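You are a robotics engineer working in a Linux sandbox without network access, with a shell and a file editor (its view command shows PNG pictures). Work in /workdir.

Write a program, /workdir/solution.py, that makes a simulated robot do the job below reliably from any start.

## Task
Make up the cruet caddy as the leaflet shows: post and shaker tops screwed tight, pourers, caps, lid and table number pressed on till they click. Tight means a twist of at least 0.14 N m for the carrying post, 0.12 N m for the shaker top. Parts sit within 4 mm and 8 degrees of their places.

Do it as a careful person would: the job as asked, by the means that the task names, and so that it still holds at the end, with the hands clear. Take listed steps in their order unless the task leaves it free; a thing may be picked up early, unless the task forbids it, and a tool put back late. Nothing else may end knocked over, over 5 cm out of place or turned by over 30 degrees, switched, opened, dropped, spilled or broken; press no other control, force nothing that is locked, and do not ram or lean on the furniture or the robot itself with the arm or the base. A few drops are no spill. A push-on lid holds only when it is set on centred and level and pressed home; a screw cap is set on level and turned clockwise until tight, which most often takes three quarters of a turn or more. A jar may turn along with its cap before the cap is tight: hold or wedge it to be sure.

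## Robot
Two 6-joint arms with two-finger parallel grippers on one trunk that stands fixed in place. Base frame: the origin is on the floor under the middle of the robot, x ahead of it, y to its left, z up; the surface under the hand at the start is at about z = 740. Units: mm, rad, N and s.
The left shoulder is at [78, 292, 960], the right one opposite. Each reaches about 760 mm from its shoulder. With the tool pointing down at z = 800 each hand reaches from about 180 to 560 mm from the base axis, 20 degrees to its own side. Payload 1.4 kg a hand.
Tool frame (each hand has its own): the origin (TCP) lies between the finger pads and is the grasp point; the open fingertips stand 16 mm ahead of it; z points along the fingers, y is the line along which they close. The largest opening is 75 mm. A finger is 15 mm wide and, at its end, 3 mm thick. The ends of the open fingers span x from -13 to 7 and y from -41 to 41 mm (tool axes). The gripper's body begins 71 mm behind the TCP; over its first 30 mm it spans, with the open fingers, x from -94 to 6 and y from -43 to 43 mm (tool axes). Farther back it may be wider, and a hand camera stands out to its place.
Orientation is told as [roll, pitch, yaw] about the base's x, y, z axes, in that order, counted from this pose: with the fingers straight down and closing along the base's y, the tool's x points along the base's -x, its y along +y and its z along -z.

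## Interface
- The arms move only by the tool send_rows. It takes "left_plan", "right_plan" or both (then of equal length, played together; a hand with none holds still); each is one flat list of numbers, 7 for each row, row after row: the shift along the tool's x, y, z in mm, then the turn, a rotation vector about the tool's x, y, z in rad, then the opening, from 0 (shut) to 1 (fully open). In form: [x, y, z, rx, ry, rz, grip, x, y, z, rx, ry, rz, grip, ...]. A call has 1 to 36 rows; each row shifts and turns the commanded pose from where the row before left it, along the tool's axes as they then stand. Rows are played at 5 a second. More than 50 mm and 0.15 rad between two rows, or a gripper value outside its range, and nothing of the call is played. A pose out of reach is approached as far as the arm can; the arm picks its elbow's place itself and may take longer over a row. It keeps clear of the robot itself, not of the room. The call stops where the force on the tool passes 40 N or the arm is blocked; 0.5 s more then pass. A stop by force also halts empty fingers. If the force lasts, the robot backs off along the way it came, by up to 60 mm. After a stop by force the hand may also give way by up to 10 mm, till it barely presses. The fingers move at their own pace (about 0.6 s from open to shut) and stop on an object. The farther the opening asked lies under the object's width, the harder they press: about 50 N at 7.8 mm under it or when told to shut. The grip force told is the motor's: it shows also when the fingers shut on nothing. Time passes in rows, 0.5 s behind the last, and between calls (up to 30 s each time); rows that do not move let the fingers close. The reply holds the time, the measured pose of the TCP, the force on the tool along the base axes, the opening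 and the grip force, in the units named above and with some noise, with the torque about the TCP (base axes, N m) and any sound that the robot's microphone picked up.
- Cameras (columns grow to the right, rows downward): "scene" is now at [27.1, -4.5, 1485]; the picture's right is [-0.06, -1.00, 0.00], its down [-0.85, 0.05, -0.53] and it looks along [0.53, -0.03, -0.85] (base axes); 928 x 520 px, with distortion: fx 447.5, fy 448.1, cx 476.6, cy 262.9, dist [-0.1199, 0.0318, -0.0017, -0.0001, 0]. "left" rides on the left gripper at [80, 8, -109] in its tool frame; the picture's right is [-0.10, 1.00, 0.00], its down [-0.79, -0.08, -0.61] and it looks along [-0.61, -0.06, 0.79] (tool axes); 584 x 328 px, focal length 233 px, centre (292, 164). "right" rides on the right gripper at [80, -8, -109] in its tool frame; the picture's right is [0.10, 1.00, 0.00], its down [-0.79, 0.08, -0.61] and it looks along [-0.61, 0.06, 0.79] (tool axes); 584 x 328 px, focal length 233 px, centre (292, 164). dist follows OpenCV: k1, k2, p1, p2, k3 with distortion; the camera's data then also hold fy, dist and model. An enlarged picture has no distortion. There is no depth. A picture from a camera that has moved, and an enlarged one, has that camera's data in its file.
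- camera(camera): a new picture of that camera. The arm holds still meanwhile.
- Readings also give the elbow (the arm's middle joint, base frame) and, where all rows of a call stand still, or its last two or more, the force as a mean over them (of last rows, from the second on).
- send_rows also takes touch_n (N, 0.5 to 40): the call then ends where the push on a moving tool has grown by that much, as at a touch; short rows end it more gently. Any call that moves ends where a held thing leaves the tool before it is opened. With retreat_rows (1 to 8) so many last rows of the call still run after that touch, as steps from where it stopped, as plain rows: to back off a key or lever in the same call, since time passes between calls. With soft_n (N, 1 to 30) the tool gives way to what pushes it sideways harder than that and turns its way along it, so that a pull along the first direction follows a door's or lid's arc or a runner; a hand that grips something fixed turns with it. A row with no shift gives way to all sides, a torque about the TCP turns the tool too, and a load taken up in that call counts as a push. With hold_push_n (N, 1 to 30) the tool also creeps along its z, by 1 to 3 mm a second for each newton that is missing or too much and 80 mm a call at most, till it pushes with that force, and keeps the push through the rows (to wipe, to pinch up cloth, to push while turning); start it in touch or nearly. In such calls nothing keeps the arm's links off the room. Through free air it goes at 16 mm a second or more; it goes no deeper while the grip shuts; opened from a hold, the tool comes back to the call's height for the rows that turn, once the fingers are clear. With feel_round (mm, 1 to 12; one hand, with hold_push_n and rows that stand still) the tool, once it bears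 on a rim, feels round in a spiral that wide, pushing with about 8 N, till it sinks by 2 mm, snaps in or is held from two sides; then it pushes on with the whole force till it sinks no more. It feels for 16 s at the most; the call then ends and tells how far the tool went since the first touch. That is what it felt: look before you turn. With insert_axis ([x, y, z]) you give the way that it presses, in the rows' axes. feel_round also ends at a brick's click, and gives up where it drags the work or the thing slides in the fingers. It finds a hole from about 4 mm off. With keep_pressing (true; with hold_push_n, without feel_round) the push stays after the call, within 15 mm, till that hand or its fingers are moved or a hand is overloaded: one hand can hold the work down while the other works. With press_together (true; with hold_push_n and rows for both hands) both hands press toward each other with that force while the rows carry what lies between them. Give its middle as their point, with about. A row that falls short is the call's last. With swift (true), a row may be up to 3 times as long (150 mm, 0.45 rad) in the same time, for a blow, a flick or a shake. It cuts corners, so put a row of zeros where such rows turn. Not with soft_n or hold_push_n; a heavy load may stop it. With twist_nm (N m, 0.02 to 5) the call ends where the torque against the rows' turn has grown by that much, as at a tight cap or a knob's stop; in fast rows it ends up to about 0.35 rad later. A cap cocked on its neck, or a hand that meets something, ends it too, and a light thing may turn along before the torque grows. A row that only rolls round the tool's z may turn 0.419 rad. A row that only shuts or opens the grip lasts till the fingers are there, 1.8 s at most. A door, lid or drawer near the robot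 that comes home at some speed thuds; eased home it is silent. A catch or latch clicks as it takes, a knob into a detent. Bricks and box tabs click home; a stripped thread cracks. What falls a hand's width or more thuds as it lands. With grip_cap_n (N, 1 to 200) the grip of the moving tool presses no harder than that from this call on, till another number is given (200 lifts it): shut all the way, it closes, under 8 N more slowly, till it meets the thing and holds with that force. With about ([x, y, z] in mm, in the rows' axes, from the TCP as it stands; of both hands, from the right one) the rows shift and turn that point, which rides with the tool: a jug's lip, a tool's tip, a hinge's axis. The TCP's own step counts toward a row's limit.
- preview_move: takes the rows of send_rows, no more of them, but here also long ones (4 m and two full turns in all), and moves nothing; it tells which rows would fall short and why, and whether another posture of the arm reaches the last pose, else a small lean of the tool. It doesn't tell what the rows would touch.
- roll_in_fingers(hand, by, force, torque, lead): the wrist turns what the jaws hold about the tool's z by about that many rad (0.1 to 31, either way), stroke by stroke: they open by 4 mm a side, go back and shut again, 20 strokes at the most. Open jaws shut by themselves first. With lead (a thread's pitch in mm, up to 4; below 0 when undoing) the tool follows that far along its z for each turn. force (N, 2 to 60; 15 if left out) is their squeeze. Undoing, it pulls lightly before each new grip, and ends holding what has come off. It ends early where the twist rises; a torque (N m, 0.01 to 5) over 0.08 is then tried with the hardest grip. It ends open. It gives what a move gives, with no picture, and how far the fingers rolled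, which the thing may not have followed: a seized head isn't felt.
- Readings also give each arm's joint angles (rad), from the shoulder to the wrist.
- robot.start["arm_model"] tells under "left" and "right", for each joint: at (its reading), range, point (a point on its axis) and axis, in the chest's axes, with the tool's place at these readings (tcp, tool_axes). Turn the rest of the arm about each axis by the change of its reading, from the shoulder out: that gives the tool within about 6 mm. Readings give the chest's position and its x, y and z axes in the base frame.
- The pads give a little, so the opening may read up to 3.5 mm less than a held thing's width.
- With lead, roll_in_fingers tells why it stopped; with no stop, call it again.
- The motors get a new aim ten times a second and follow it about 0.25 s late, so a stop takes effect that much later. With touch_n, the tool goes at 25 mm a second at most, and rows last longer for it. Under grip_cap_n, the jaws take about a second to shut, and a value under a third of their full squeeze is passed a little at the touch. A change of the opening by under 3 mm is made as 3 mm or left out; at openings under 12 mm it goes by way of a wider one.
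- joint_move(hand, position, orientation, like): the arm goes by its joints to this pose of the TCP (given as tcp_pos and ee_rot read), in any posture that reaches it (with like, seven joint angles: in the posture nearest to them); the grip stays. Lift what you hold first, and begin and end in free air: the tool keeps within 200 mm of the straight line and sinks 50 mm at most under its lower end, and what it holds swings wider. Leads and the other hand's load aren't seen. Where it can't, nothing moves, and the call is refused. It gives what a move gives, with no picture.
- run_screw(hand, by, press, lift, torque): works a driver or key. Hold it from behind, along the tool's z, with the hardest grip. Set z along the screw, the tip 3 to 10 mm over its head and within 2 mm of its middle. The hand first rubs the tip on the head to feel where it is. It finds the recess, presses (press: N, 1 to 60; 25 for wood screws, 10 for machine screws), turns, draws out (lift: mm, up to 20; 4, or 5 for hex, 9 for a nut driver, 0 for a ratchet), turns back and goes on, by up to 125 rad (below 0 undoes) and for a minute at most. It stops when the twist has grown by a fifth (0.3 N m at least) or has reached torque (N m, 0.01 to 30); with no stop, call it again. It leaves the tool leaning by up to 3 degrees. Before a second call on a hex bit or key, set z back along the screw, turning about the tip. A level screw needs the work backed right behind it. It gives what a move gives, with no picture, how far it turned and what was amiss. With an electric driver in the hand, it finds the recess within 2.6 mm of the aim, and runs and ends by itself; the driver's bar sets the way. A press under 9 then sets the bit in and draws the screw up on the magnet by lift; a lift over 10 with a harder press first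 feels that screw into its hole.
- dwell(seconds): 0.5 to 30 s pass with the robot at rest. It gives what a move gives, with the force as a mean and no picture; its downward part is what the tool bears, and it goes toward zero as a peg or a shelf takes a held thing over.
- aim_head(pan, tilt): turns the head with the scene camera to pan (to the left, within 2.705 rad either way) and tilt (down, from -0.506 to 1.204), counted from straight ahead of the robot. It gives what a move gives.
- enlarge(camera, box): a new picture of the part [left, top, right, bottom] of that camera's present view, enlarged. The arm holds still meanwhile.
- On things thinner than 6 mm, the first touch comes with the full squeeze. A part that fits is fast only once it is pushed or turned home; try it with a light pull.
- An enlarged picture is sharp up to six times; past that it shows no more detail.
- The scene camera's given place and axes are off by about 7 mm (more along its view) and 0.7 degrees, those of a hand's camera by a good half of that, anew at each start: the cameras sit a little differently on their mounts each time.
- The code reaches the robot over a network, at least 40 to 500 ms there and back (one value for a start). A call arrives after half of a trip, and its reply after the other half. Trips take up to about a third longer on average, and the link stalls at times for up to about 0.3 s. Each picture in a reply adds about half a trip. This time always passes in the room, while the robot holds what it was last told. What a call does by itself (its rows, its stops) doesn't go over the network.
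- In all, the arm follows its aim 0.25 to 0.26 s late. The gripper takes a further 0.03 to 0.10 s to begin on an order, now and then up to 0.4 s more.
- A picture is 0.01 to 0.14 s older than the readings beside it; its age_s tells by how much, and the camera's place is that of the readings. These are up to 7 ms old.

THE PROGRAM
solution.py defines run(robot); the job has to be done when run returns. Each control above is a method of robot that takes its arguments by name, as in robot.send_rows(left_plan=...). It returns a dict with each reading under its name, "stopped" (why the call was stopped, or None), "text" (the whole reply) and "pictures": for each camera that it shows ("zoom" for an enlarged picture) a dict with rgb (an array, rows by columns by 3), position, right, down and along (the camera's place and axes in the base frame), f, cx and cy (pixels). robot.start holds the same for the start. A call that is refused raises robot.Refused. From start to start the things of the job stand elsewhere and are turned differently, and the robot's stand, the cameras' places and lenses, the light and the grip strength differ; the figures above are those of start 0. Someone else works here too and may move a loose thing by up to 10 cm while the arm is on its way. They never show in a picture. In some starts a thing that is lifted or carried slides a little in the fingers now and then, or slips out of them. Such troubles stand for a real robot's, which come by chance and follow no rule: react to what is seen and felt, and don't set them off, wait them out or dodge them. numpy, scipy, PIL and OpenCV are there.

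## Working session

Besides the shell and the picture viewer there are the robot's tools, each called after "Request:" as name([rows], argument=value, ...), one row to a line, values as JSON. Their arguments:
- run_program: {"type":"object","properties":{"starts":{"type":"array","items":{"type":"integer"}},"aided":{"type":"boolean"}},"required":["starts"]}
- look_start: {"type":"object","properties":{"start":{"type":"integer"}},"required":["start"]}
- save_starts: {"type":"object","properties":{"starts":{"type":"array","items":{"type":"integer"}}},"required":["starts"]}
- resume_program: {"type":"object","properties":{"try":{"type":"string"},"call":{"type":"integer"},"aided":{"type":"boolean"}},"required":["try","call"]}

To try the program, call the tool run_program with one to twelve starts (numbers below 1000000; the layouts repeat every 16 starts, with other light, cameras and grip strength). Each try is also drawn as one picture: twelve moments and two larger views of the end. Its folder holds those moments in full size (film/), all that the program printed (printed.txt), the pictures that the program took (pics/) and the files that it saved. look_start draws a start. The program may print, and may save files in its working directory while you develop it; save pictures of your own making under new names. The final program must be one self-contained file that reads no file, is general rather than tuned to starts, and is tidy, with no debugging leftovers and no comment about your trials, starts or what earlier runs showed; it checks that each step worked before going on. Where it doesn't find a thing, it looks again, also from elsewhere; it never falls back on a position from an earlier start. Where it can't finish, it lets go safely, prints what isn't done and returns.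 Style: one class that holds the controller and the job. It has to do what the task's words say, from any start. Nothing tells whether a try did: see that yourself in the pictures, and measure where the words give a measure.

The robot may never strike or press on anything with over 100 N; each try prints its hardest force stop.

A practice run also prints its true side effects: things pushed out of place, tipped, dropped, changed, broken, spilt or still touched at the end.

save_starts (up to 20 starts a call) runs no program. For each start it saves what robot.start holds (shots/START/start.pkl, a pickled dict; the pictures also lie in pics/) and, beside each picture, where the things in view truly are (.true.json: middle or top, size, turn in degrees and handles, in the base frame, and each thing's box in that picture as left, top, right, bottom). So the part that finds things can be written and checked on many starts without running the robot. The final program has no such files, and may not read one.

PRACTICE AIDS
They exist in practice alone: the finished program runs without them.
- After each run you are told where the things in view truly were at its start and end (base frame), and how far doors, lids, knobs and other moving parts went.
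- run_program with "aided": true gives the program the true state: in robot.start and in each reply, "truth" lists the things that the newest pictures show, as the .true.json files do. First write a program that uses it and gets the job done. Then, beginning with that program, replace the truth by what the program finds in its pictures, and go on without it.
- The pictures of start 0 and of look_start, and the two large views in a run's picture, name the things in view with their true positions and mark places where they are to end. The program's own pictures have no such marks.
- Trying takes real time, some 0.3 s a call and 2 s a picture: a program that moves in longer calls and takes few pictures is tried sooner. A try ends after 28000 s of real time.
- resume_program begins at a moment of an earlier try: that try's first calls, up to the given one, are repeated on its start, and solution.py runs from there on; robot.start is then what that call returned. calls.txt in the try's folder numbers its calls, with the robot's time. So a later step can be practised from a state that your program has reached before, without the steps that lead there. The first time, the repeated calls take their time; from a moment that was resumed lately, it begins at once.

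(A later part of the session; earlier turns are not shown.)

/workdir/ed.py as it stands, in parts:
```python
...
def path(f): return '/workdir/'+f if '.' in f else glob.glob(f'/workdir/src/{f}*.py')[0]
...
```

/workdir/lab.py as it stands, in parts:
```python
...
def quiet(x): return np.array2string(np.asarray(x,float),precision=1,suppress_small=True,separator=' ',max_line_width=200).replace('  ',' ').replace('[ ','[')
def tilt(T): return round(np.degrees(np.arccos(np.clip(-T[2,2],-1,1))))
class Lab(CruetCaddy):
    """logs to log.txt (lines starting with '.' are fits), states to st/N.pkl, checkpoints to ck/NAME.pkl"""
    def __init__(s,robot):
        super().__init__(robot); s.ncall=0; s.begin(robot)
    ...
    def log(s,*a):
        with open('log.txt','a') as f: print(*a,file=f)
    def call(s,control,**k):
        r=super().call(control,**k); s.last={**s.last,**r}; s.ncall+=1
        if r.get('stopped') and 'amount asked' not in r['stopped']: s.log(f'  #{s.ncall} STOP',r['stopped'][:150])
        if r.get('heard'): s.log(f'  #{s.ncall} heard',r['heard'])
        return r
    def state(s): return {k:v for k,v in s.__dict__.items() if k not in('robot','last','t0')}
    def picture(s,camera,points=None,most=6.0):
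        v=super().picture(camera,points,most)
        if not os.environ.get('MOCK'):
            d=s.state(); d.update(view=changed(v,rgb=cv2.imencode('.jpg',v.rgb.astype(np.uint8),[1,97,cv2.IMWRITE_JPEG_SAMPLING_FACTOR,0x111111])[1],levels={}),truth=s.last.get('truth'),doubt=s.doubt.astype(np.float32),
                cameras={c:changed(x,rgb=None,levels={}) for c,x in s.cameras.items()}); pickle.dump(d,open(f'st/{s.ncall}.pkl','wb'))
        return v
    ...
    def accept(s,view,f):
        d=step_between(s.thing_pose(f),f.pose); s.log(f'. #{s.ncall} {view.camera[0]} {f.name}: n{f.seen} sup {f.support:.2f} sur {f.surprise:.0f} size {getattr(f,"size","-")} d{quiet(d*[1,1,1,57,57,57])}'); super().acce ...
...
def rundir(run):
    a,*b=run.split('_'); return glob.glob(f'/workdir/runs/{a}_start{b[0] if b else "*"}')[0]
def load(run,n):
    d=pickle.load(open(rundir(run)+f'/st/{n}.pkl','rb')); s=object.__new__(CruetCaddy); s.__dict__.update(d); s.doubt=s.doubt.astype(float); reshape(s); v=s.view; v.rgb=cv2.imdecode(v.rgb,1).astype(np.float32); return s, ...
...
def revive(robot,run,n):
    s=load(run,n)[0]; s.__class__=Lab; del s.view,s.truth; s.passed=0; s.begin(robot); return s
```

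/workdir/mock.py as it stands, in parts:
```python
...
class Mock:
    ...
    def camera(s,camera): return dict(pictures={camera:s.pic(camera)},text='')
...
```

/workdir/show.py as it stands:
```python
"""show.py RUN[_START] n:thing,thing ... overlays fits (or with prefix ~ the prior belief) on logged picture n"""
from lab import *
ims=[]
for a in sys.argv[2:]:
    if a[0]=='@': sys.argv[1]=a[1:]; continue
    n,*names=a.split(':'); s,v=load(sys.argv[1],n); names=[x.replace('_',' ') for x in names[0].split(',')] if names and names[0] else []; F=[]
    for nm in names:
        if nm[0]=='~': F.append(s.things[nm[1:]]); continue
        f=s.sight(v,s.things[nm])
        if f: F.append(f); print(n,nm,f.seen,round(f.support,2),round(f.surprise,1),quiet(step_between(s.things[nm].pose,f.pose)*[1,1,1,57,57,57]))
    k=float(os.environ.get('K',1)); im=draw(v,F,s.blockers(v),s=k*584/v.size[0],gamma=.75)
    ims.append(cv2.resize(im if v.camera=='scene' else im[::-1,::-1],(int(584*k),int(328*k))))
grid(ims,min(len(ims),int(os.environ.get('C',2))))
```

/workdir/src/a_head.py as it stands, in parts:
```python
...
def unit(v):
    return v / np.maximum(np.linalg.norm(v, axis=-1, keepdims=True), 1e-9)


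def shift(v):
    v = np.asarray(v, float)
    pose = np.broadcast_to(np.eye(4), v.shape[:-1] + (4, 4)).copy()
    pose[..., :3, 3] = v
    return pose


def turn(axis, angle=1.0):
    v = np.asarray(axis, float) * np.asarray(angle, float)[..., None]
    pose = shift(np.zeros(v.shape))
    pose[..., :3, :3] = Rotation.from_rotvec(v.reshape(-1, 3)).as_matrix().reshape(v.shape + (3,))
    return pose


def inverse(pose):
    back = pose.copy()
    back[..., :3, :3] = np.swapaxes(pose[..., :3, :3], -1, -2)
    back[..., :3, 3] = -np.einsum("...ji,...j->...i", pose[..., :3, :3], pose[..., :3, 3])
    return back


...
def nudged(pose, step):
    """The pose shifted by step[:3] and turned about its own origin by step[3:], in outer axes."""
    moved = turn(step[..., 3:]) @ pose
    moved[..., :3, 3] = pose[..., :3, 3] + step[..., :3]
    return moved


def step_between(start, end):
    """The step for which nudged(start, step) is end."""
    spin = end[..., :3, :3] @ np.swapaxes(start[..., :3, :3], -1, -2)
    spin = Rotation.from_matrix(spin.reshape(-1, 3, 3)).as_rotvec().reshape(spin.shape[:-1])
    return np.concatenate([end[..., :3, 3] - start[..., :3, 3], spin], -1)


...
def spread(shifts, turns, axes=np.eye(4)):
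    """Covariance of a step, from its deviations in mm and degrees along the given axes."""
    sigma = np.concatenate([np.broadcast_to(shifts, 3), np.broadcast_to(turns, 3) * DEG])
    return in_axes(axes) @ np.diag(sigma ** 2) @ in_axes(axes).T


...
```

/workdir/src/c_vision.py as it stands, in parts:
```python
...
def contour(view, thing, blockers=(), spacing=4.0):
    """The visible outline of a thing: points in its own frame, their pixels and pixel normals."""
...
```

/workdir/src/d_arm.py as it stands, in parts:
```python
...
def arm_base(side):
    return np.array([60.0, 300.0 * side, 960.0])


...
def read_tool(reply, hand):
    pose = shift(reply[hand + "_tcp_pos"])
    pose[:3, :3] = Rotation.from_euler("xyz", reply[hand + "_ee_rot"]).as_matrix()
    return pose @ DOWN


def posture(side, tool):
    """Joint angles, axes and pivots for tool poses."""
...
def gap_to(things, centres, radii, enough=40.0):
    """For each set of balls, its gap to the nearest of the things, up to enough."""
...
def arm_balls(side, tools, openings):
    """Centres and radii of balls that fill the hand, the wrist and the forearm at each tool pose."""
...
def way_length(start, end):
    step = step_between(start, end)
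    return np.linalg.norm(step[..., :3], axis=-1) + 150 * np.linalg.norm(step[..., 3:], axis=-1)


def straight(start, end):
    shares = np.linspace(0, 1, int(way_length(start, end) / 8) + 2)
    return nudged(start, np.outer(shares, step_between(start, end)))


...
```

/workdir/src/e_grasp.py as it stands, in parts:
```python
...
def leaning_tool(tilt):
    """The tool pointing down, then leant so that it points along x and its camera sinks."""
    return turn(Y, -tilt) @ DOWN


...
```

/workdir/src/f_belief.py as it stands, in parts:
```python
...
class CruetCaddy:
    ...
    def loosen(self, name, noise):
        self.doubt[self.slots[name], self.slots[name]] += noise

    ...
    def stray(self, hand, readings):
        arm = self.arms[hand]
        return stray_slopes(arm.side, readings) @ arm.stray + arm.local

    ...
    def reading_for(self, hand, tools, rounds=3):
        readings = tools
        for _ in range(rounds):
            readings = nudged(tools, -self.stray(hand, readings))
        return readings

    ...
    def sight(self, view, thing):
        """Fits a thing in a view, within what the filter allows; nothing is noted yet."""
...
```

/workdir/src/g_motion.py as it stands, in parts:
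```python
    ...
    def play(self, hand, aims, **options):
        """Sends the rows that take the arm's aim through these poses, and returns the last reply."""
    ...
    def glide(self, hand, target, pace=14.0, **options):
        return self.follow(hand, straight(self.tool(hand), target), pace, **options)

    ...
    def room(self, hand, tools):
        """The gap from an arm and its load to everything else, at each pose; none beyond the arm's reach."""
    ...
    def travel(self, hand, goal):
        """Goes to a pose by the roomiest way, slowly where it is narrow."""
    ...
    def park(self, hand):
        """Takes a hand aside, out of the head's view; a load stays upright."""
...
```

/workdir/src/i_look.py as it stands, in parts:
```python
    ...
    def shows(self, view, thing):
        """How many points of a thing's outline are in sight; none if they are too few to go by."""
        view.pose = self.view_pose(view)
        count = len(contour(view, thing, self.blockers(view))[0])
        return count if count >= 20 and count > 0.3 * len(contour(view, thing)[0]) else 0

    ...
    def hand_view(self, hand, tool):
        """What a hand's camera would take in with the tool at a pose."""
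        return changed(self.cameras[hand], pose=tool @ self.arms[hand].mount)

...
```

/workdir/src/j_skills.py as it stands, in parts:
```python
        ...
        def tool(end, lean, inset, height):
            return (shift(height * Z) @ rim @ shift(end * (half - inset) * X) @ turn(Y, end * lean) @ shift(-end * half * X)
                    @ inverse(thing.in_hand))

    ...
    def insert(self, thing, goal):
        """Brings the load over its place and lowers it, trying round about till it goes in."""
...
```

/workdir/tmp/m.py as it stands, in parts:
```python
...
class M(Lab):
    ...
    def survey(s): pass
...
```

```bash
cd /workdir; rm -rf runs/041*/pics; cat > solution.py <<'EOF'
import sys; sys.path.insert(0,'/workdir')
from lab import *
import copy
def run(robot):
    s=Lab(robot); s.survey()
    for h,side in SIDES.items():
        a=s.arms[h]; best=None
        for az,z,tilt,roll in product(np.arange(-70,30,10)*DEG*side,(850,900,940),(0,.3,.6),(0,1.2,-1.2)):
            def pose(L,az=az,z=z,tilt=tilt,roll=roll):
                T=shift(arm_base(side)*[1,1,0]+z*Z)@turn(Z,az)@shift(np.outer(np.arange(300,750,.5),X))@leaning_tool(tilt)@turn(Z,roll)
                T=T[np.abs(posture(side,T).stretch-L).argmin()]; return nudged(T,s.stray(h,T))
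            w=straight(pose(450),pose(512))
            if s.room(h,w).min()>30:
                v=s.hand_view(h,w[-1]); n=sum(len(contour(v,t,s.things.values())[0]) for t in s.things.values() if t.name!='leaflet')
                if not best or n>best[0]: best=n,pose,(az,z,tilt,roll)
        s.log('arm',h,best[0],quiet(best[2]),'stray',quiet(np.degrees(a.stray[:6])),quiet(a.stray[6:9])); s.travel(h,best[1](450))
        for L in (450,480,495,503,508,512,516,520,508,495,450):
            s.glide(h,best[1](L),8.); rep=s.call('dwell',seconds=1.); v=s.picture(h)
            c=object.__new__(CruetCaddy); c.__dict__.update(copy.deepcopy({k:x for k,x in s.state().items() if k!='cameras'})); c.cameras=s.cameras
            t0=c.tool(h); c.loosen(h+' local',spread(8,2)); used=0
            for t in sorted(c.things.values(),key=lambda t:-t.shape.radius):
                if t.name!='leaflet' and used<5 and c.shows(v,t):
                    f=c.sight(v,t)
                    if f and f.support>.6: c.accept(v,f); used+=1
            p=posture(side,a.reading); d=step_between(t0,c.tool(h)); line=unit(p.pivots[3]-p.pivots[1])
            s.log('L',L,f'{p.stretch:.0f}',quiet(np.degrees(rep[h+'_joint angles'])[[1,3,4]]),used,f'along {d[:3]@line:.1f}',quiet(d*[1,1,1,57,57,57]))
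        s.park(h)
EOF
```

```text
(no output)
```

Request:
run_program(starts=[50,53])

```text
start 50: the program ran to its end; ended at 222 s after 119 calls; force stops 0; side effects: none; picture: runs/042_start50/film.png
truly, at the start (base frame, mm): cruet caddy block middle [485.0, 182.0, 761.0], turned -114.0 degrees; ceramic oil cruet middle [729.0, 405.0, 796.0], turned -94.0 degrees; ceramic vinegar cruet middle [578.0, 400.0, 796.0], turned 150.0 degrees; salt shaker middle [691.0, 111.0, 771.0], turned 3.0 degrees; pepper shaker middle [502.0, 409.0, 771.0], turned -22.0 degrees; toothpick pot middle [373.0, 484.0, 774.0], turned 133.0 degrees; napkin pack middle [326.0, -41.0, 782.0], turned 35.0 degrees; tapas menu middle [605.0, -128.0, 806.0], turned -95.0 degrees; carrying post middle [595.0, -378.0, 818.0], turned -111.0 degrees; table number middle [329.0, -133.0, 752.0], turned 101.0 degrees; steel pourer middle [470.0, -128.0, 751.0], turned -69.0 degrees; pourer cap middle [388.0, -187.0, 747.0], turned -101.0 degrees; steel pourer middle [470.0, -333.0, 751.0], turned 89.0 degrees; shaker top middle [675.0, 202.0, 749.0], turned -6.0 degrees; shaker top middle [315.0, 296.0, 749.0], turned -152.0 degrees; toothpick pot lid middle [735.0, 239.0, 755.0], turned 13.0 degrees
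truly, at the end (base frame, mm): cruet caddy block middle [485.0, 182.0, 761.0], turned -114.0 degrees; ceramic oil cruet middle [729.0, 405.0, 796.0], turned -94.0 degrees; ceramic vinegar cruet middle [578.0, 400.0, 796.0], turned 150.0 degrees; salt shaker middle [691.0, 111.0, 771.0], turned 3.0 degrees; pepper shaker middle [502.0, 409.0, 771.0], turned -22.0 degrees; toothpick pot middle [373.0, 484.0, 774.0], turned 133.0 degrees; napkin pack middle [326.0, -41.0, 782.0], turned 35.0 degrees; tapas menu middle [605.0, -128.0, 806.0], turned -95.0 degrees; carrying post middle [595.0, -378.0, 818.0], turned -111.0 degrees; table number middle [329.0, -133.0, 752.0], turned 101.0 degrees; steel pourer middle [470.0, -128.0, 751.0], turned -69.0 degrees; pourer cap middle [388.0, -187.0, 747.0], turned -101.0 degrees; steel pourer middle [470.0, -333.0, 751.0], turned 89.0 degrees; pourer cap middle [711.0, -118.0, 747.0], turned 12.0 degrees; shaker top middle [675.0, 202.0, 749.0], turned -6.0 degrees; shaker top middle [315.0, 296.0, 749.0], turned -152.0 degrees

start 53: the program ran to its end; ended at 223 s after 107 calls; force stops 0; side effects: none; picture: runs/042_start53/film.png
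truly, at the start (base frame, mm): cruet caddy block middle [465.0, 60.0, 761.0], turned -90.0 degrees; ceramic oil cruet middle [498.0, 230.0, 796.0], turned -148.0 degrees; ceramic vinegar cruet middle [218.0, 354.0, 796.0], turned -101.0 degrees; salt shaker middle [310.0, 464.0, 771.0], turned -78.0 degrees; pepper shaker middle [418.0, 253.0, 771.0], turned -111.0 degrees; toothpick pot middle [631.0, 351.0, 774.0], turned -176.0 degrees; napkin pack middle [529.0, -119.0, 782.0], turned -85.0 degrees; tapas menu middle [644.0, -68.0, 806.0], turned -93.0 degrees; carrying post middle [482.0, -321.0, 818.0], turned -85.0 degrees; table number middle [319.0, -421.0, 752.0], turned -101.0 degrees; steel pourer middle [293.0, -124.0, 751.0], turned -139.0 degrees; pourer cap middle [635.0, 41.0, 747.0], turned 70.0 degrees; steel pourer middle [454.0, -106.0, 751.0], turned 53.0 degrees; pourer cap middle [288.0, 127.0, 747.0], turned 91.0 degrees; shaker top middle [643.0, 192.0, 749.0], turned -70.0 degrees; shaker top middle [545.0, 498.0, 749.0], turned -97.0 degrees
truly, at the end (base frame, mm): cruet caddy block middle [465.0, 60.0, 761.0], turned -90.0 degrees; ceramic oil cruet middle [498.0, 230.0, 796.0], turned -148.0 degrees; ceramic vinegar cruet middle [218.0, 354.0, 796.0], turned -101.0 degrees; salt shaker middle [310.0, 464.0, 771.0], turned -78.0 degrees; pepper shaker middle [418.0, 253.0, 771.0], turned -111.0 degrees; toothpick pot middle [631.0, 351.0, 774.0], turned -176.0 degrees; napkin pack middle [529.0, -119.0, 782.0], turned -85.0 degrees; tapas menu middle [644.0, -68.0, 806.0], turned -93.0 degrees; carrying post middle [482.0, -321.0, 818.0], turned -85.0 degrees; table number middle [319.0, -421.0, 752.0], turned -101.0 degrees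; steel pourer middle [293.0, -124.0, 751.0], turned -139.0 degrees; pourer cap middle [635.0, 41.0, 747.0], turned 70.0 degrees; steel pourer middle [454.0, -106.0, 751.0], turned 53.0 degrees; pourer cap middle [288.0, 127.0, 747.0], turned 91.0 degrees; shaker top middle [643.0, 192.0, 749.0], turned -70.0 degrees; shaker top middle [545.0, 498.0, 749.0], turned -97.0 degrees
```

```bash
cd /workdir; rm -rf runs/042*/pics; grep -h '^arm\|^L ' runs/042*/log.txt | cut -c1-110
```

```text
arm left 1074 [0.3 850.  0.  1.2] stray [-0.2 -0.1 0.5 -2.6 -0.1 0.5] [-28.8  1.6  3.2]
L 450 450 [44.5 72.8 62.8] 5 along -0.3 [0.4 -1.8 -0.8 -0.4 0.1 -0. ]
L 480 479 [52.7 57.7 69.7] 5 along -0.7 [-0.1 -2.1 -0.4 -0.3 0. -0. ]
L 495 495 [58.3 47.4 74.4] 5 along -1.0 [-0.2 -2.1 -1.1 -0.3 0. -0.1]
L 503 503 [62.1 40.1 78. ] 5 along -1.1 [-0.4 -2. -1.1 -0.3 0.1 -0.1]
L 508 508 [65. 35.1 80.4] 5 along -1.7 [-0.6 -2.1 -2.3 -0.4 0.2 -0. ]
L 512 512 [68.1 28.7 83.7] 5 along -2.6 [-1.6 -2.3 -2.3 -0.3 0.2 -0. ]
L 516 516 [73.4 18.4 88.9] 5 along -2.7 [-1.5 -2.4 -2.6 -0.4 0.3 -0. ]
L 520 516 [73.3 17.6 88.5] 5 along -0.8 [0.3 -2.4 -1.6 -0.4 0.1 -0.1]
L 508 504 [63.1 39.2 77.9] 5 along -2.0 [-1.4 -0.5 -2.2 -0.4 0.2 0.2]
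L 495 497 [58.9 45.9 75.1] 5 along -1.5 [-0.7 -1.2 -2. -0.4 0.2 0. ]
L 450 450 [44.3 72.4 62.9] 5 along -0.9 [-0.1 -0.5 -2.3 -0.5 0.1 0.1]
arm right 1278 [1. 850.  0.  1.2] stray [-0.2 1.1 -0.  1.5 0.4 -0.5] [-11.9 -1.7  1.6]
L 450 452 [45. 71.7 63.7] 5 along 1.0 [-1.2 2.2 -0.2 0.1 -0.5 0. ]
L 480 481 [53.4 56.4 70.4] 5 along 1.3 [0.5 1.4 -0.3 -0. -0.5 -0.2]
L 495 496 [58.9 46.2 75.2] 5 along 1.3 [0.3 1.5 -0.1 -0. -0.5 -0.1]
L 503 503 [62.2 39.9 78.1] 5 along 1.3 [0.4 1.4 -0.1 -0. -0.5 -0.2]
L 508 509 [65.4 33.7 81.1] 5 along 0.9 [0.3 1.1 -0.4 -0. -0.5 -0.2]
L 512 512 [68.2 28.9 83.5] 5 along -0.3 [-0.4 0.3 -1.2 -0.1 -0.4 -0.2]
L 516 516 [72.3 19.7 83.4] 5 along -1.0 [-0.6 -0.5 -1.1 0.3 -0.7 -0.3]
L 520 516 [73.3 17.9 83.6] 5 along -1.9 [-1.7 -0.7 -1.5 0.2 -0.8 -0.2]
L 508 511 [67.1 29.9 85.5] 5 along 1.3 [-1.1 2.6 -0.6 0.2 -0.7 0.1]
L 495 497 [59.5 45.6 77.5] 5 along 0.7 [-1.8 2.5 -1.2 -0.1 -0.5 0.1]
L 450 451 [44.7 72.3 63.2] 5 along 0.0 [-2.  1.8 -0.8 -0.1 -0.4 0.1]
arm left 1374 [-0.7 850.  0.  -1.2] stray [-0.1 0.9 0. -0.8 0.9 0.3] [-3.5 0.  4. ]
L 450 449 [44.5 72.6 63.2] 5 along 0.5 [1.6 1. -0.6 0. -0.2 0.1]
L 480 480 [53.4 56.5 70.6] 5 along 0.8 [1.5 0.6 -0.5 -0. -0.2 0.1]
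L 495 495 [59. 46.2 74.9] 5 along 0.5 [0.8 -0.1 -0.7 0.1 -0.1 0. ]
L 503 503 [62.5 39.5 78.2] 5 along 0.1 [1.  0.9 -0.7 0.1 0.1 0.1]
L 508 509 [65.9 32.8 81.3] 5 along 1.0 [1.9 0.6 -0.6 0.1 0.  0.2]
L 512 512 [68.8 27. 84.2] 5 along 0.9 [1.2 -0.2 -0.7 0.  0.  0. ]
L 516 515 [73.2 18.4 88.4] 5 along 0.6 [1.7 0.8 -1.1 0.1 0.  0.2]
L 520 515 [73.3 18.1 88.6] 5 along 0.8 [1.5 0.3 -0.7 0.1 -0.  0.1]
L 508 503 [62.5 39.8 78.3] 5 along -0.2 [0.4 0.3 -1.4 0.2 0.  0. ]
L 495 493 [58.2 48. 73.8] 5 along -0.1 [-0.2 -0.9 -1.5 0.1 -0. -0.1]
L 450 448 [44.5 73. 62.5] 5 along 0.2 [0. -0.8 -1.1 0.1 -0. -0.1]
arm right 1410 [0.7 850.  0.  0. ] stray [-0.8 0.3 0.1 1.6 3.1 -2.3] [5.9 -1.2 0.1]
L 450 449 [44.5 72.6 63. ] 5 along 0.8 [-0.4 1.7 0.  0.3 -0.  0.3]
L 480 479 [52.9 57.3 69.7] 5 along 0.7 [0.9 0.2 -0.2 0.3 0.  0. ]
L 495 493 [57.8 47.9 74.1] 5 along 0.7 [0.1 1.2 -0.1 0.3 0.1 0.2]
L 503 503 [62.4 39.1 78.1] 5 along 0.7 [0.7 0.6 -0.5 0.3 -0.  0.2]
L 508 508 [65.9 32.6 81.6] 5 along 0.4 [0.4 0.4 -0.7 0.4 -0.  0.2]
L 512 511 [68.7 27.9 84. ] 5 along -0.9 [-0.7 0.1 -1.5 0.2 0.2 0.3]
L 516 515 [73.4 18. 85.1] 5 along -1.6 [-0.9 -0.9 -1.6 0.5 -0.3 0.1]
L 520 514 [70.8 22.8 85.3] 5 along 0.3 [0.3 0.5 -1.  0.5 -0.2 0.2]
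L 508 506 [65. 35. 83.] 5 along 0.4 [1.3 -0.4 -1.  0.2 0.2 -0. ]
L 495 494 [58.8 46.6 77.6] 5 along 0.8 [0.5 1. -0.9 0.3 0.1 0.3]
L 450 450 [44.5 72.1 66.4] 5 along 0.5 [-0.2 1.2 -0.4 0.3 0.1 0.3]
```

```bash
cd /workdir; cat > tmp/t5.py <<'EOF'
from lab import *
have=sorted(int(f.split('/')[-1][:-4]) for f in glob.glob(rundir('039_39')+'/st/*.pkl'))
for n in have:
    if 606<n<640:
        s,v=load('039_39',n)
        print(n,v.camera[0],*[f"{h[0]} {quiet(a.reading[:3,3])} q{quiet(np.degrees(posture(a.side,a.reading).angles))} aim-read {way_length(a.reading,a.aim):.0f}" for h,a in s.arms.items() if h=='right'])
EOF
./py tmp/t5.py; sed -n '615,628p' runs/039_start39/calls.txt | tr '\n' ';'; K=1.1 C=2 ./py show.py 039_39 619:~block 623:~block,~post
```

```text
607 r r [469.7 -360.8 950. ] q[7. 40. 56.8 79.8 92.3 23.1] aim-read 3
608 r r [469.7 -360.9 950. ] q[7. 40. 56.8 79.8 92.3 23.1] aim-read 3
611 l r [150.7 -552.8 999.3] q[70.8 13. 86.7 84.8 89. -7. ] aim-read 4
612 l r [150.7 -552.8 999.3] q[70.8 13. 86.7 84.8 89. -7. ] aim-read 4
615 r r [579.9 -397.5 907.7] q[1.9 57.8 39.2 67.3 51.6 -42. ] aim-read 2
616 r r [579.9 -397.4 907.6] q[1.9 57.8 39.2 67.3 51.6 -42. ] aim-read 2
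619 l r [149.2 -552.3 998.7] q[70.9 12.2 87.6 84.1 88.8 -6.7] aim-read 4
620 l r [149.2 -552.3 998.7] q[70.9 12.2 87.6 84.1 88.8 -6.7] aim-read 4
623 r r [591. -277.2 904. ] q[-8.3 69.7 13.8 87.8 85.7 73.2] aim-read 4
624 r r [590.1 -277.5 904.7] q[-8.3 69.6 13.8 88. 85.7 73.3] aim-read 4
636 s r [151.4 -553.6 999.4] q[70.6 12.5 87. 84.2 89. -6.5] aim-read 2
637 s r [151.4 -553.6 999.4] q[70.6 12.5 87. 84.2 89. -6.5] aim-read 2
638 s r [151.4 -553.6 999.4] q[70.6 12.5 87. 84.2 89. -6.5] aim-read 2
639 s r [151.4 -553.6 999.4] q[70.6 12.5 87. 84.2 89. -6.5] aim-read 2
615 1018.2 s camera;616 1018.3 s enlarge;617 1024.8 s send_rows;618 1030.7 s send_rows;619 1030.8 s camera;620 1031.1 s enlarge;621 1039.5 s send_rows;622 1044.8 s send_rows;623 1044.9 s camera;624 1045.5 s enlarge;625 1051.5 s send_rows;626 1052.3 s send_rows;627 1053.3 s send_rows;628 1059.8 s send_rows;
```

View /workdir/tmp/a.png

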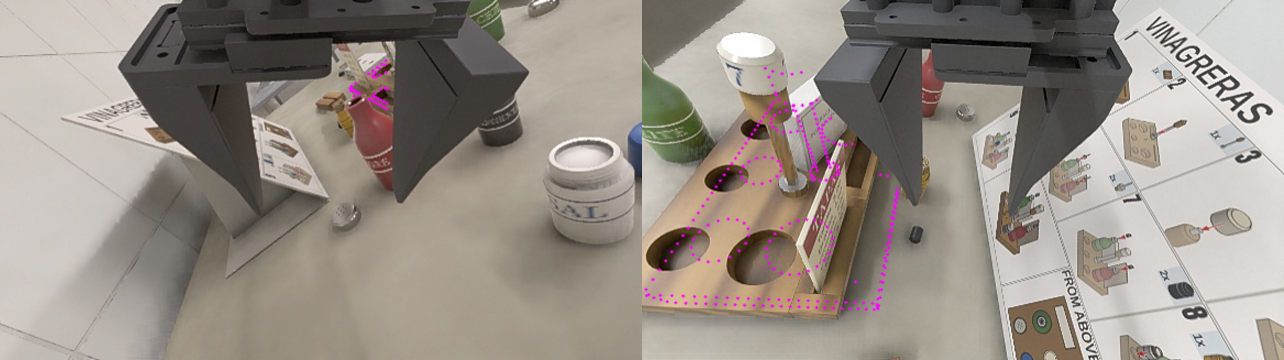

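```bash
cd /workdir; cat > solution.py <<'EOF'
import sys; sys.path.insert(0,'/workdir')
from lab import *
def run(robot):
    s=revive(robot,'039_39',624); h='right'; a=s.arms[h]
    def look(tag):
        rep=s.call('dwell',seconds=.5); v=s.picture(h); keep=s.doubt.copy()
        s.loosen(h+' local',spread(12,2.5)); f=s.sight(v,s.things['block']); s.doubt=keep
        dev=step_between(v.pose@inverse(a.mount),s.things['block'].pose@inverse(f.pose)@v.pose@inverse(a.mount)) if f else np.zeros(6)
        s.log(tag,'q',quiet(np.degrees(rep[h+'_joint angles'])[[0,1,3,4,5,6]]),'F',quiet(rep[h+'_force']),'aim',quiet(step_between(a.reading,a.aim)*[1,1,1,57,57,57]),f and f'sup {f.support:.2f}','dev',quiet(dev*[1,1,1,57,57,57]))
    look('a'); look('b')
    p=posture(-1,a.reading); line=unit(p.pivots[3]-p.pivots[1])
    for k in range(5):
        r=s.play(h,[shift(-6*line)@a.aim]); look(f'in{k}')
    s.log(r['text'])
EOF
```

```text
(no output)
```

Request:
resume_program(try="039_start39", call=624, aided=true)

```text
start 39: the program ran to its end; ended at 1061 s after 19 calls; force stops 0; side effects: none; picture: runs/043_start39/film.png
truly, at the start (base frame, mm): cruet caddy block middle [465.0, -190.0, 761.0], turned -90.0 degrees; ceramic oil cruet middle [340.0, -141.0, 796.0], turned -4.0 degrees; ceramic vinegar cruet middle [598.0, 36.0, 796.0], turned 100.0 degrees; salt shaker middle [529.0, 188.0, 771.0], turned 113.0 degrees; pepper shaker middle [494.0, 72.0, 771.0], turned -25.0 degrees; toothpick pot middle [600.0, -146.0, 774.0], turned -113.0 degrees; napkin pack middle [315.0, -398.0, 782.0], turned 60.0 degrees; tapas menu middle [583.0, -395.0, 806.0], turned -78.0 degrees; carrying post middle [457.0, -527.0, 818.0], turned -86.0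 degrees; table number middle [299.0, -593.0, 752.0], turned 36.0 degrees; steel pourer middle [277.0, -496.0, 751.0], turned 50.0 degrees; pourer cap middle [507.0, -584.0, 747.0], turned -51.0 degrees; steel pourer middle [464.0, -662.0, 751.0], turned -13.0 degrees; pourer cap middle [611.0, -214.0, 747.0], turned -100.0 degrees; shaker top middle [264.0, -117.0, 749.0], turned -23.0 degrees; shaker top middle [679.0, 50.0, 749.0], turned -13.0 degrees
truly, at the end (base frame, mm): cruet caddy block middle [464.0, -189.0, 761.0], turned -90.0 degrees; ceramic oil cruet middle [340.0, -141.0, 796.0], turned -4.0 degrees; ceramic vinegar cruet middle [598.0, 36.0, 796.0], turned 100.0 degrees; salt shaker middle [529.0, 188.0, 771.0], turned 113.0 degrees; pepper shaker middle [494.0, 72.0, 771.0], turned -25.0 degrees; toothpick pot middle [600.0, -146.0, 774.0], turned -113.0 degrees; napkin pack middle [478.0, -123.0, 812.0], turned 76.0 degrees; tapas menu middle [523.0, -245.0, 815.0], turned 90.0 degrees; carrying post middle [472.0, -189.0, 844.0], turned -53.0 degrees; table number middle [472.0, -189.0, 919.0], turned 108.0 degrees; steel pourer middle [464.0, -662.0, 751.0], turned -13.0 degrees; pourer cap middle [611.0, -214.0, 747.0], turned -100.0 degrees; shaker top middle [264.0, -117.0, 749.0], turned -23.0 degrees; shaker top middle [679.0, 50.0, 749.0], turned -13.0 degrees; toothpick pot lid middle [469.0, 180.0, 755.0], turned 151.0 degrees; card foot middle [595.0, -393.0, 750.0], turned -76.0 degrees
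```

```bash
cd /workdir; rm -rf runs/043*/pics; cat runs/043*/log.txt | cut -c1-190 | head -12
```

```text
a q [8.3 66.6 19.1 84.6 94.3 -73.3] F [4.3 1.2 -0.3] aim [-4.1 -0.5 -1.1 -0.3 0.6 0.4] sup 0.84 dev [4.5 1.7 17.8 0.7 -4.1 0.1]
b q [8.3 66.6 19.4 84.6 94.3 -73.3] F [4.6 0.3 -1. ] aim [-3.7 -0.4 0. -0.3 0.4 0.4] sup 0.86 dev [-11.8 -0.8 -5.1  0.1  0.  0. ]
in0 q [8.3 59.2 34.  76.4 94.3 -73.2] F [-8.8 -0.8 -2. ] aim [-4.6 -0.9 -2. -0.4 1.2 0.3] sup 0.49 dev [-23.4  4.5  8.3 -6.8  2.  1.7]
in1 q [8.4 56.4 39.8 73.5 94.3 -73.2] F [-6.2 -1.1 -2.7] aim [-5.8 -1.9 -2. -0.4 1.3 0.3] sup 0.88 dev [-1.6 -0.6 -1.2 0.1 0.1 -0. ]
in2 q [8.4 53.9 45.2 71.2 94.3 -73.2] F [5.9 1.2 0.7] aim [-4. -1.5 -0.1 -0.3 0.7 0.3] sup 0.90 dev [-0.7 -0.2 -1.2 0.  0.2 0. ]
in3 q [8.4 51.5 50.1 68.6 94.3 -73.3] F [6.6 0.8 0.8] aim [-3.7 -1.4 -0.2 -0.3 0.7 0.3] sup 0.92 dev [-0.2 -0. -1.2 0.  0.2 0. ]
in4 q [8.4 49.5 54.1 66.6 94.3 -73.3] F [6.6 0.4 0. ] aim [-3.5 -1.2 -0.7 -0.3 0.7 0.3] sup 0.93 dev [0.  0.1 -1.1 0.  0.2 0. ]
clock: 1059.7
left_tcp_pos: [135.9, 543.8, 998.9]
left_ee_rot: [0.01, 0.014, 1.332]
left_force: [0.3, 1.1, 0.2]
left_torque: [0.0, -0.06, -0.03]
```

```bash
cd /workdir; cat > solution.py <<'EOF'
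import sys; sys.path.insert(0,'/workdir')
from lab import *
def run(robot):
    s=revive(robot,'039_39',624); h='right'; a=s.arms[h]
    s.random=load('039_39',624)[0].random
    play=s.play
    def chunks(hand,aims,**k):
        for i in range(0,len(aims),4):
            r=play(hand,aims[i:i+4],**k)
            s.log(i,'q',quiet(np.degrees(r[h+'_joint angles'])[[0,1,3,4,5,6]]),'ik',quiet(np.degrees(posture(-1,a.aim).angles)),'off',quiet(step_between(a.reading,a.aim)*[1,1,1,57,57,57]))
        return r
    s.play=chunks; s.picture=None
    try: s.park(h)
    except Setback as e: s.log(e)
EOF
```

```text
(no output)
```

Request:
resume_program(try="039_start39", call=624, aided=true)

```text
start 39: the program ran to its end; ended at 1055 s after 6 calls; force stops 0; side effects: none; picture: runs/044_start39/film.png
truly, at the start (base frame, mm): cruet caddy block middle [465.0, -190.0, 761.0], turned -90.0 degrees; ceramic oil cruet middle [340.0, -141.0, 796.0], turned -4.0 degrees; ceramic vinegar cruet middle [598.0, 36.0, 796.0], turned 100.0 degrees; salt shaker middle [529.0, 188.0, 771.0], turned 113.0 degrees; pepper shaker middle [494.0, 72.0, 771.0], turned -25.0 degrees; toothpick pot middle [600.0, -146.0, 774.0], turned -113.0 degrees; napkin pack middle [315.0, -398.0, 782.0], turned 60.0 degrees; tapas menu middle [583.0, -395.0, 806.0], turned -78.0 degrees; carrying post middle [457.0, -527.0, 818.0], turned -86.0 degrees; table number middle [299.0, -593.0, 752.0], turned 36.0 degrees; steel pourer middle [277.0, -496.0, 751.0], turned 50.0 degrees; pourer cap middle [507.0, -584.0, 747.0], turned -51.0 degrees; steel pourer middle [464.0, -662.0, 751.0], turned -13.0 degrees; pourer cap middle [611.0, -214.0, 747.0], turned -100.0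 degrees; shaker top middle [264.0, -117.0, 749.0], turned -23.0 degrees; shaker top middle [679.0, 50.0, 749.0], turned -13.0 degrees
truly, at the end (base frame, mm): cruet caddy block middle [464.0, -189.0, 761.0], turned -90.0 degrees; ceramic oil cruet middle [340.0, -141.0, 796.0], turned -4.0 degrees; ceramic vinegar cruet middle [598.0, 36.0, 796.0], turned 100.0 degrees; salt shaker middle [529.0, 188.0, 771.0], turned 113.0 degrees; pepper shaker middle [494.0, 72.0, 771.0], turned -25.0 degrees; toothpick pot middle [600.0, -146.0, 774.0], turned -113.0 degrees; napkin pack middle [478.0, -123.0, 812.0], turned 76.0 degrees; tapas menu middle [526.0, -245.0, 814.0], turned 90.0 degrees; carrying post middle [472.0, -189.0, 844.0], turned -53.0 degrees; table number middle [472.0, -189.0, 919.0], turned 108.0 degrees; steel pourer middle [277.0, -496.0, 751.0], turned 50.0 degrees; pourer cap middle [507.0, -584.0, 747.0], turned -51.0 degrees; steel pourer middle [464.0, -662.0, 751.0], turned -13.0 degrees; pourer cap middle [611.0, -214.0, 747.0], turned -100.0 degrees; shaker top middle [264.0, -117.0, 749.0], turned -23.0 degrees; shaker top middle [679.0, 50.0, 749.0], turned -13.0 degrees
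```

```bash
cd /workdir; rm -rf runs/044*/pics; cat runs/044*/log.txt | cut -c1-190 | head -12
```

```text
0 q [-0.5 55.2 38.6 77.  94. -64.5] ik [0.7 56. 37.6 78.8 86.2 64.3] off [-5.4 -1.3 -3.6 0.2 1.7 -0.5]
4 q [-15.6 44.9 54.3 75.5 93.2 -49.9] ik [15.6 44.8 53.9 76.4 86.6 49.7] off [-1.9 -0.2 3. -0.2 0.4 -0.3]
8 q [-30.3 35.3 65.6 76.3 92.7 -35.2] ik [30.3 35.6 65.3 77.2 87.1 34.9] off [-2.5 0.8 0.  0.2 0.9 -0.4]
12 q [-45.  26.8 75.6 77.3 91.8 -20.3] ik [44.9 27. 74.4 78.9 87.6 19.9] off [-2.3 1.3 4.6 0.1 0.9 -0.3]
16 q [-59.7 18.3 83.3 80.4 91.1 -5.7] ik [59.3 18.6 82. 81.9 88.3 4.9] off [0.6 1.3 4.4 0.1 0.8 -0.4]
20 q [-71.3 11.9 88.7 83.6 90.4  6.3] ik [70.8 12.1 87.1 85.1 88.9 -7.2] off [0.8 0.4 5.6 -0.  0.7 -0.4]
```

```bash
cd /workdir; cat > solution.py <<'EOF'
import sys; sys.path.insert(0,'/workdir')
from lab import *
def run(robot):
    s=revive(robot,'039_39',624); h='right'; a=s.arms[h]
    s.log(robot.start['text'][:1500])
    for k in range(3):
        r=s.call('dwell',seconds=.5); s.log('q',quiet(np.degrees(r[h+'_joint angles'])[[0,1,3,4,5,6]]),quiet(a.reading[:3,3]),quiet(r[h+'_force']))
    s.picture('scene'); s.picture(h)
EOF
```

```text
(no output)
```

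Request:
resume_program(try="039_start39", call=625, aided=true)

```text
start 39: the program ran to its end; ended at 1055 s after 5 calls; force stops 0; side effects: none; picture: runs/045_start39/film.png
truly, at the start (base frame, mm): cruet caddy block middle [465.0, -190.0, 761.0], turned -90.0 degrees; ceramic oil cruet middle [340.0, -141.0, 796.0], turned -4.0 degrees; ceramic vinegar cruet middle [598.0, 36.0, 796.0], turned 100.0 degrees; salt shaker middle [529.0, 188.0, 771.0], turned 113.0 degrees; pepper shaker middle [494.0, 72.0, 771.0], turned -25.0 degrees; toothpick pot middle [600.0, -146.0, 774.0], turned -113.0 degrees; napkin pack middle [315.0, -398.0, 782.0], turned 60.0 degrees; tapas menu middle [583.0, -395.0, 806.0], turned -78.0 degrees; carrying post middle [457.0, -527.0, 818.0], turned -86.0 degrees; table number middle [299.0, -593.0, 752.0], turned 36.0 degrees; steel pourer middle [277.0, -496.0, 751.0], turned 50.0 degrees; pourer cap middle [507.0, -584.0, 747.0], turned -51.0 degrees; steel pourer middle [464.0, -662.0, 751.0], turned -13.0 degrees; pourer cap middle [611.0, -214.0, 747.0], turned -100.0 degrees; shaker top middle [264.0, -117.0, 749.0], turned -23.0 degrees; shaker top middle [679.0, 50.0, 749.0], turned -13.0 degrees
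truly, at the end (base frame, mm): cruet caddy block middle [417.0, -7.0, 761.0], turned -78.0 degrees; ceramic oil cruet middle [335.0, -140.0, 796.0], turned 2.0 degrees; ceramic vinegar cruet middle [598.0, 36.0, 796.0], turned 100.0 degrees; salt shaker middle [529.0, 188.0, 771.0], turned 113.0 degrees; pepper shaker middle [482.0, 142.0, 771.0], turned -82.0 degrees; toothpick pot middle [600.0, -146.0, 774.0], turned -113.0 degrees; napkin pack middle [418.0, 59.0, 812.0], turned 88.0 degrees; tapas menu middle [483.0, -53.0, 814.0], turned 102.0 degrees; carrying post middle [424.0, -6.0, 844.0], turned -42.0 degrees; table number middle [424.0, -6.0, 919.0], turned 118.0 degrees; pourer cap middle [611.0, -214.0, 747.0], turned -100.0 degrees; shaker top middle [264.0, -117.0, 749.0], turned -23.0 degrees; shaker top middle [679.0, 50.0, 749.0], turned -13.0 degrees; toothpick pot lid middle [469.0, 180.0, 755.0], turned 151.0 degrees; leaflet middle [807.0, -207.0, 873.0], turned -84.0 degrees; card foot middle [595.0, -393.0, 750.0], turned -76.0 degrees
```

```bash
cd /workdir; rm -rf runs/045*/pics; cat runs/045*/log.txt | grep -v '^left\|^chest\|^head' | cut -c1-250 | head -16
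```

```text
clock: 1051.5
right_tcp_pos: [551.8, -8.2, 948.4]
right_ee_rot: [-0.766, -0.426, 2.283]
right_force: [2.2, -8.6, 5.7]
right_torque: [0.28, 0.83, 0.63]
right_width: 50.6
right_grip_force: 0.1
right_joint angles: [0.471, 0.576, 0.0, 1.44, 0.382, 1.1, -1.45]
right_elbow: [205.8, -225.1, 1180.8]
right joints allow a turn about the tool's z of: [3.665, -0.524]
q [27.8 33.6 83.  27.6 61.9 -83.7] [527.  -8.8 924.7] [-5. -2.1 -0.3]
q [27.8 33.6 82.7 27.5 61.7 -83.6] [528.2 -7.5 926.8] [-5.3 -2.8 -1.3]
q [27.8 33.6 82.7 27.5 61.7 -83.6] [528.2 -7.4 926.9] [-4.9 -2.7 -0.5]
```

```bash
cd /workdir; cat > tmp/t6.py <<'EOF'
from lab import *
import mock
s,v=load('039_39',624); h='right'; a=s.arms[h]; print('width',a.width,a.opening,'things',[n for n in KINDS if n not in s.things], 'floor',s.floor)
R=read_tool({'right_tcp_pos':[528.2,-7.4,926.9],'right_ee_rot':[-0.766,-0.426,2.283]},h); G=nudged(R,s.stray(h,R))
w=s.leg(h,s.tool(h),G); r=s.room(h,w)
c,rad=arm_balls(-1,w,a.width); g=gap_to([s.things['number'],s.things['post']],c,rad,100.)
for i in range(0,len(w),3): print(i,quiet(w[i,:3,3]),round(r[i]),round(g[i]),round(posture(-1,s.reading_for(h,w[i])).stretch))
print(quiet(s.things['number'].pose[:3,3]),quiet(s.things['post'].pose[:3,3]))
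EOF
./py tmp/t6.py;  K=1.1 C=2 ./py show.py 045_39 4 5
```

```text
width 51.4 51.3 things ['napkins'] floor 740.0
0 [585.1 -269.1 909.8] 37 50 517
3 [585.9 -246.3 908.4] 37 44 508
6 [585.7 -223.4 907.7] 37 38 498
9 [584.7 -200.4 907.8] 34 34 488
12 [582.5 -177.4 908.7] 30 30 479
15 [579.3 -154.4 910.2] 28 28 469
18 [575. -131.6 912.5] 31 31 459
21 [569.4 -108.9 915.4] 39 39 450
24 [562.6 -86.6 919. ] 49 49 440
27 [554.6 -64.7 923.2] 50 57 430
30 [545.3 -43.3 928. ] 50 53 421
33 [534.7 -22.5 933.3] 50 53 411
36 [522.8 -2.4 939.2] 50 55 402
[469.9 -183.4 907.1] [469.8 -183.1 770.4]Traceback (most recent call last):
  File "/workdir/show.py", line 6, in <module>
    n,*names=a.split(':'); s,v=load(sys.argv[1],n); names=[x.replace('_',' ') for x in names[0].split(',')] if names and names[0] else []; F=[]
                               ~~~~^^^^^^^^^^^^^^^
  File "/workdir/lab.py", line 89, in load
    d=pickle.load(open(rundir(run)+f'/st/{n}.pkl','rb')); s=object.__new__(CruetCaddy); s.__dict__.update(d); s.doubt=s.doubt.astype(float); reshape(s); v=s.view; v.rgb=cv2.imdecode(v.rgb,1).astype(np.float32); return s,v
                  ~~~~^^^^^^^^^^^^^^^^^^^^^^^^^^^^^^^^^
FileNotFoundError: [Errno 2] No such file or directory: '/workdir/runs/045_start39/st/4.pkl'
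```

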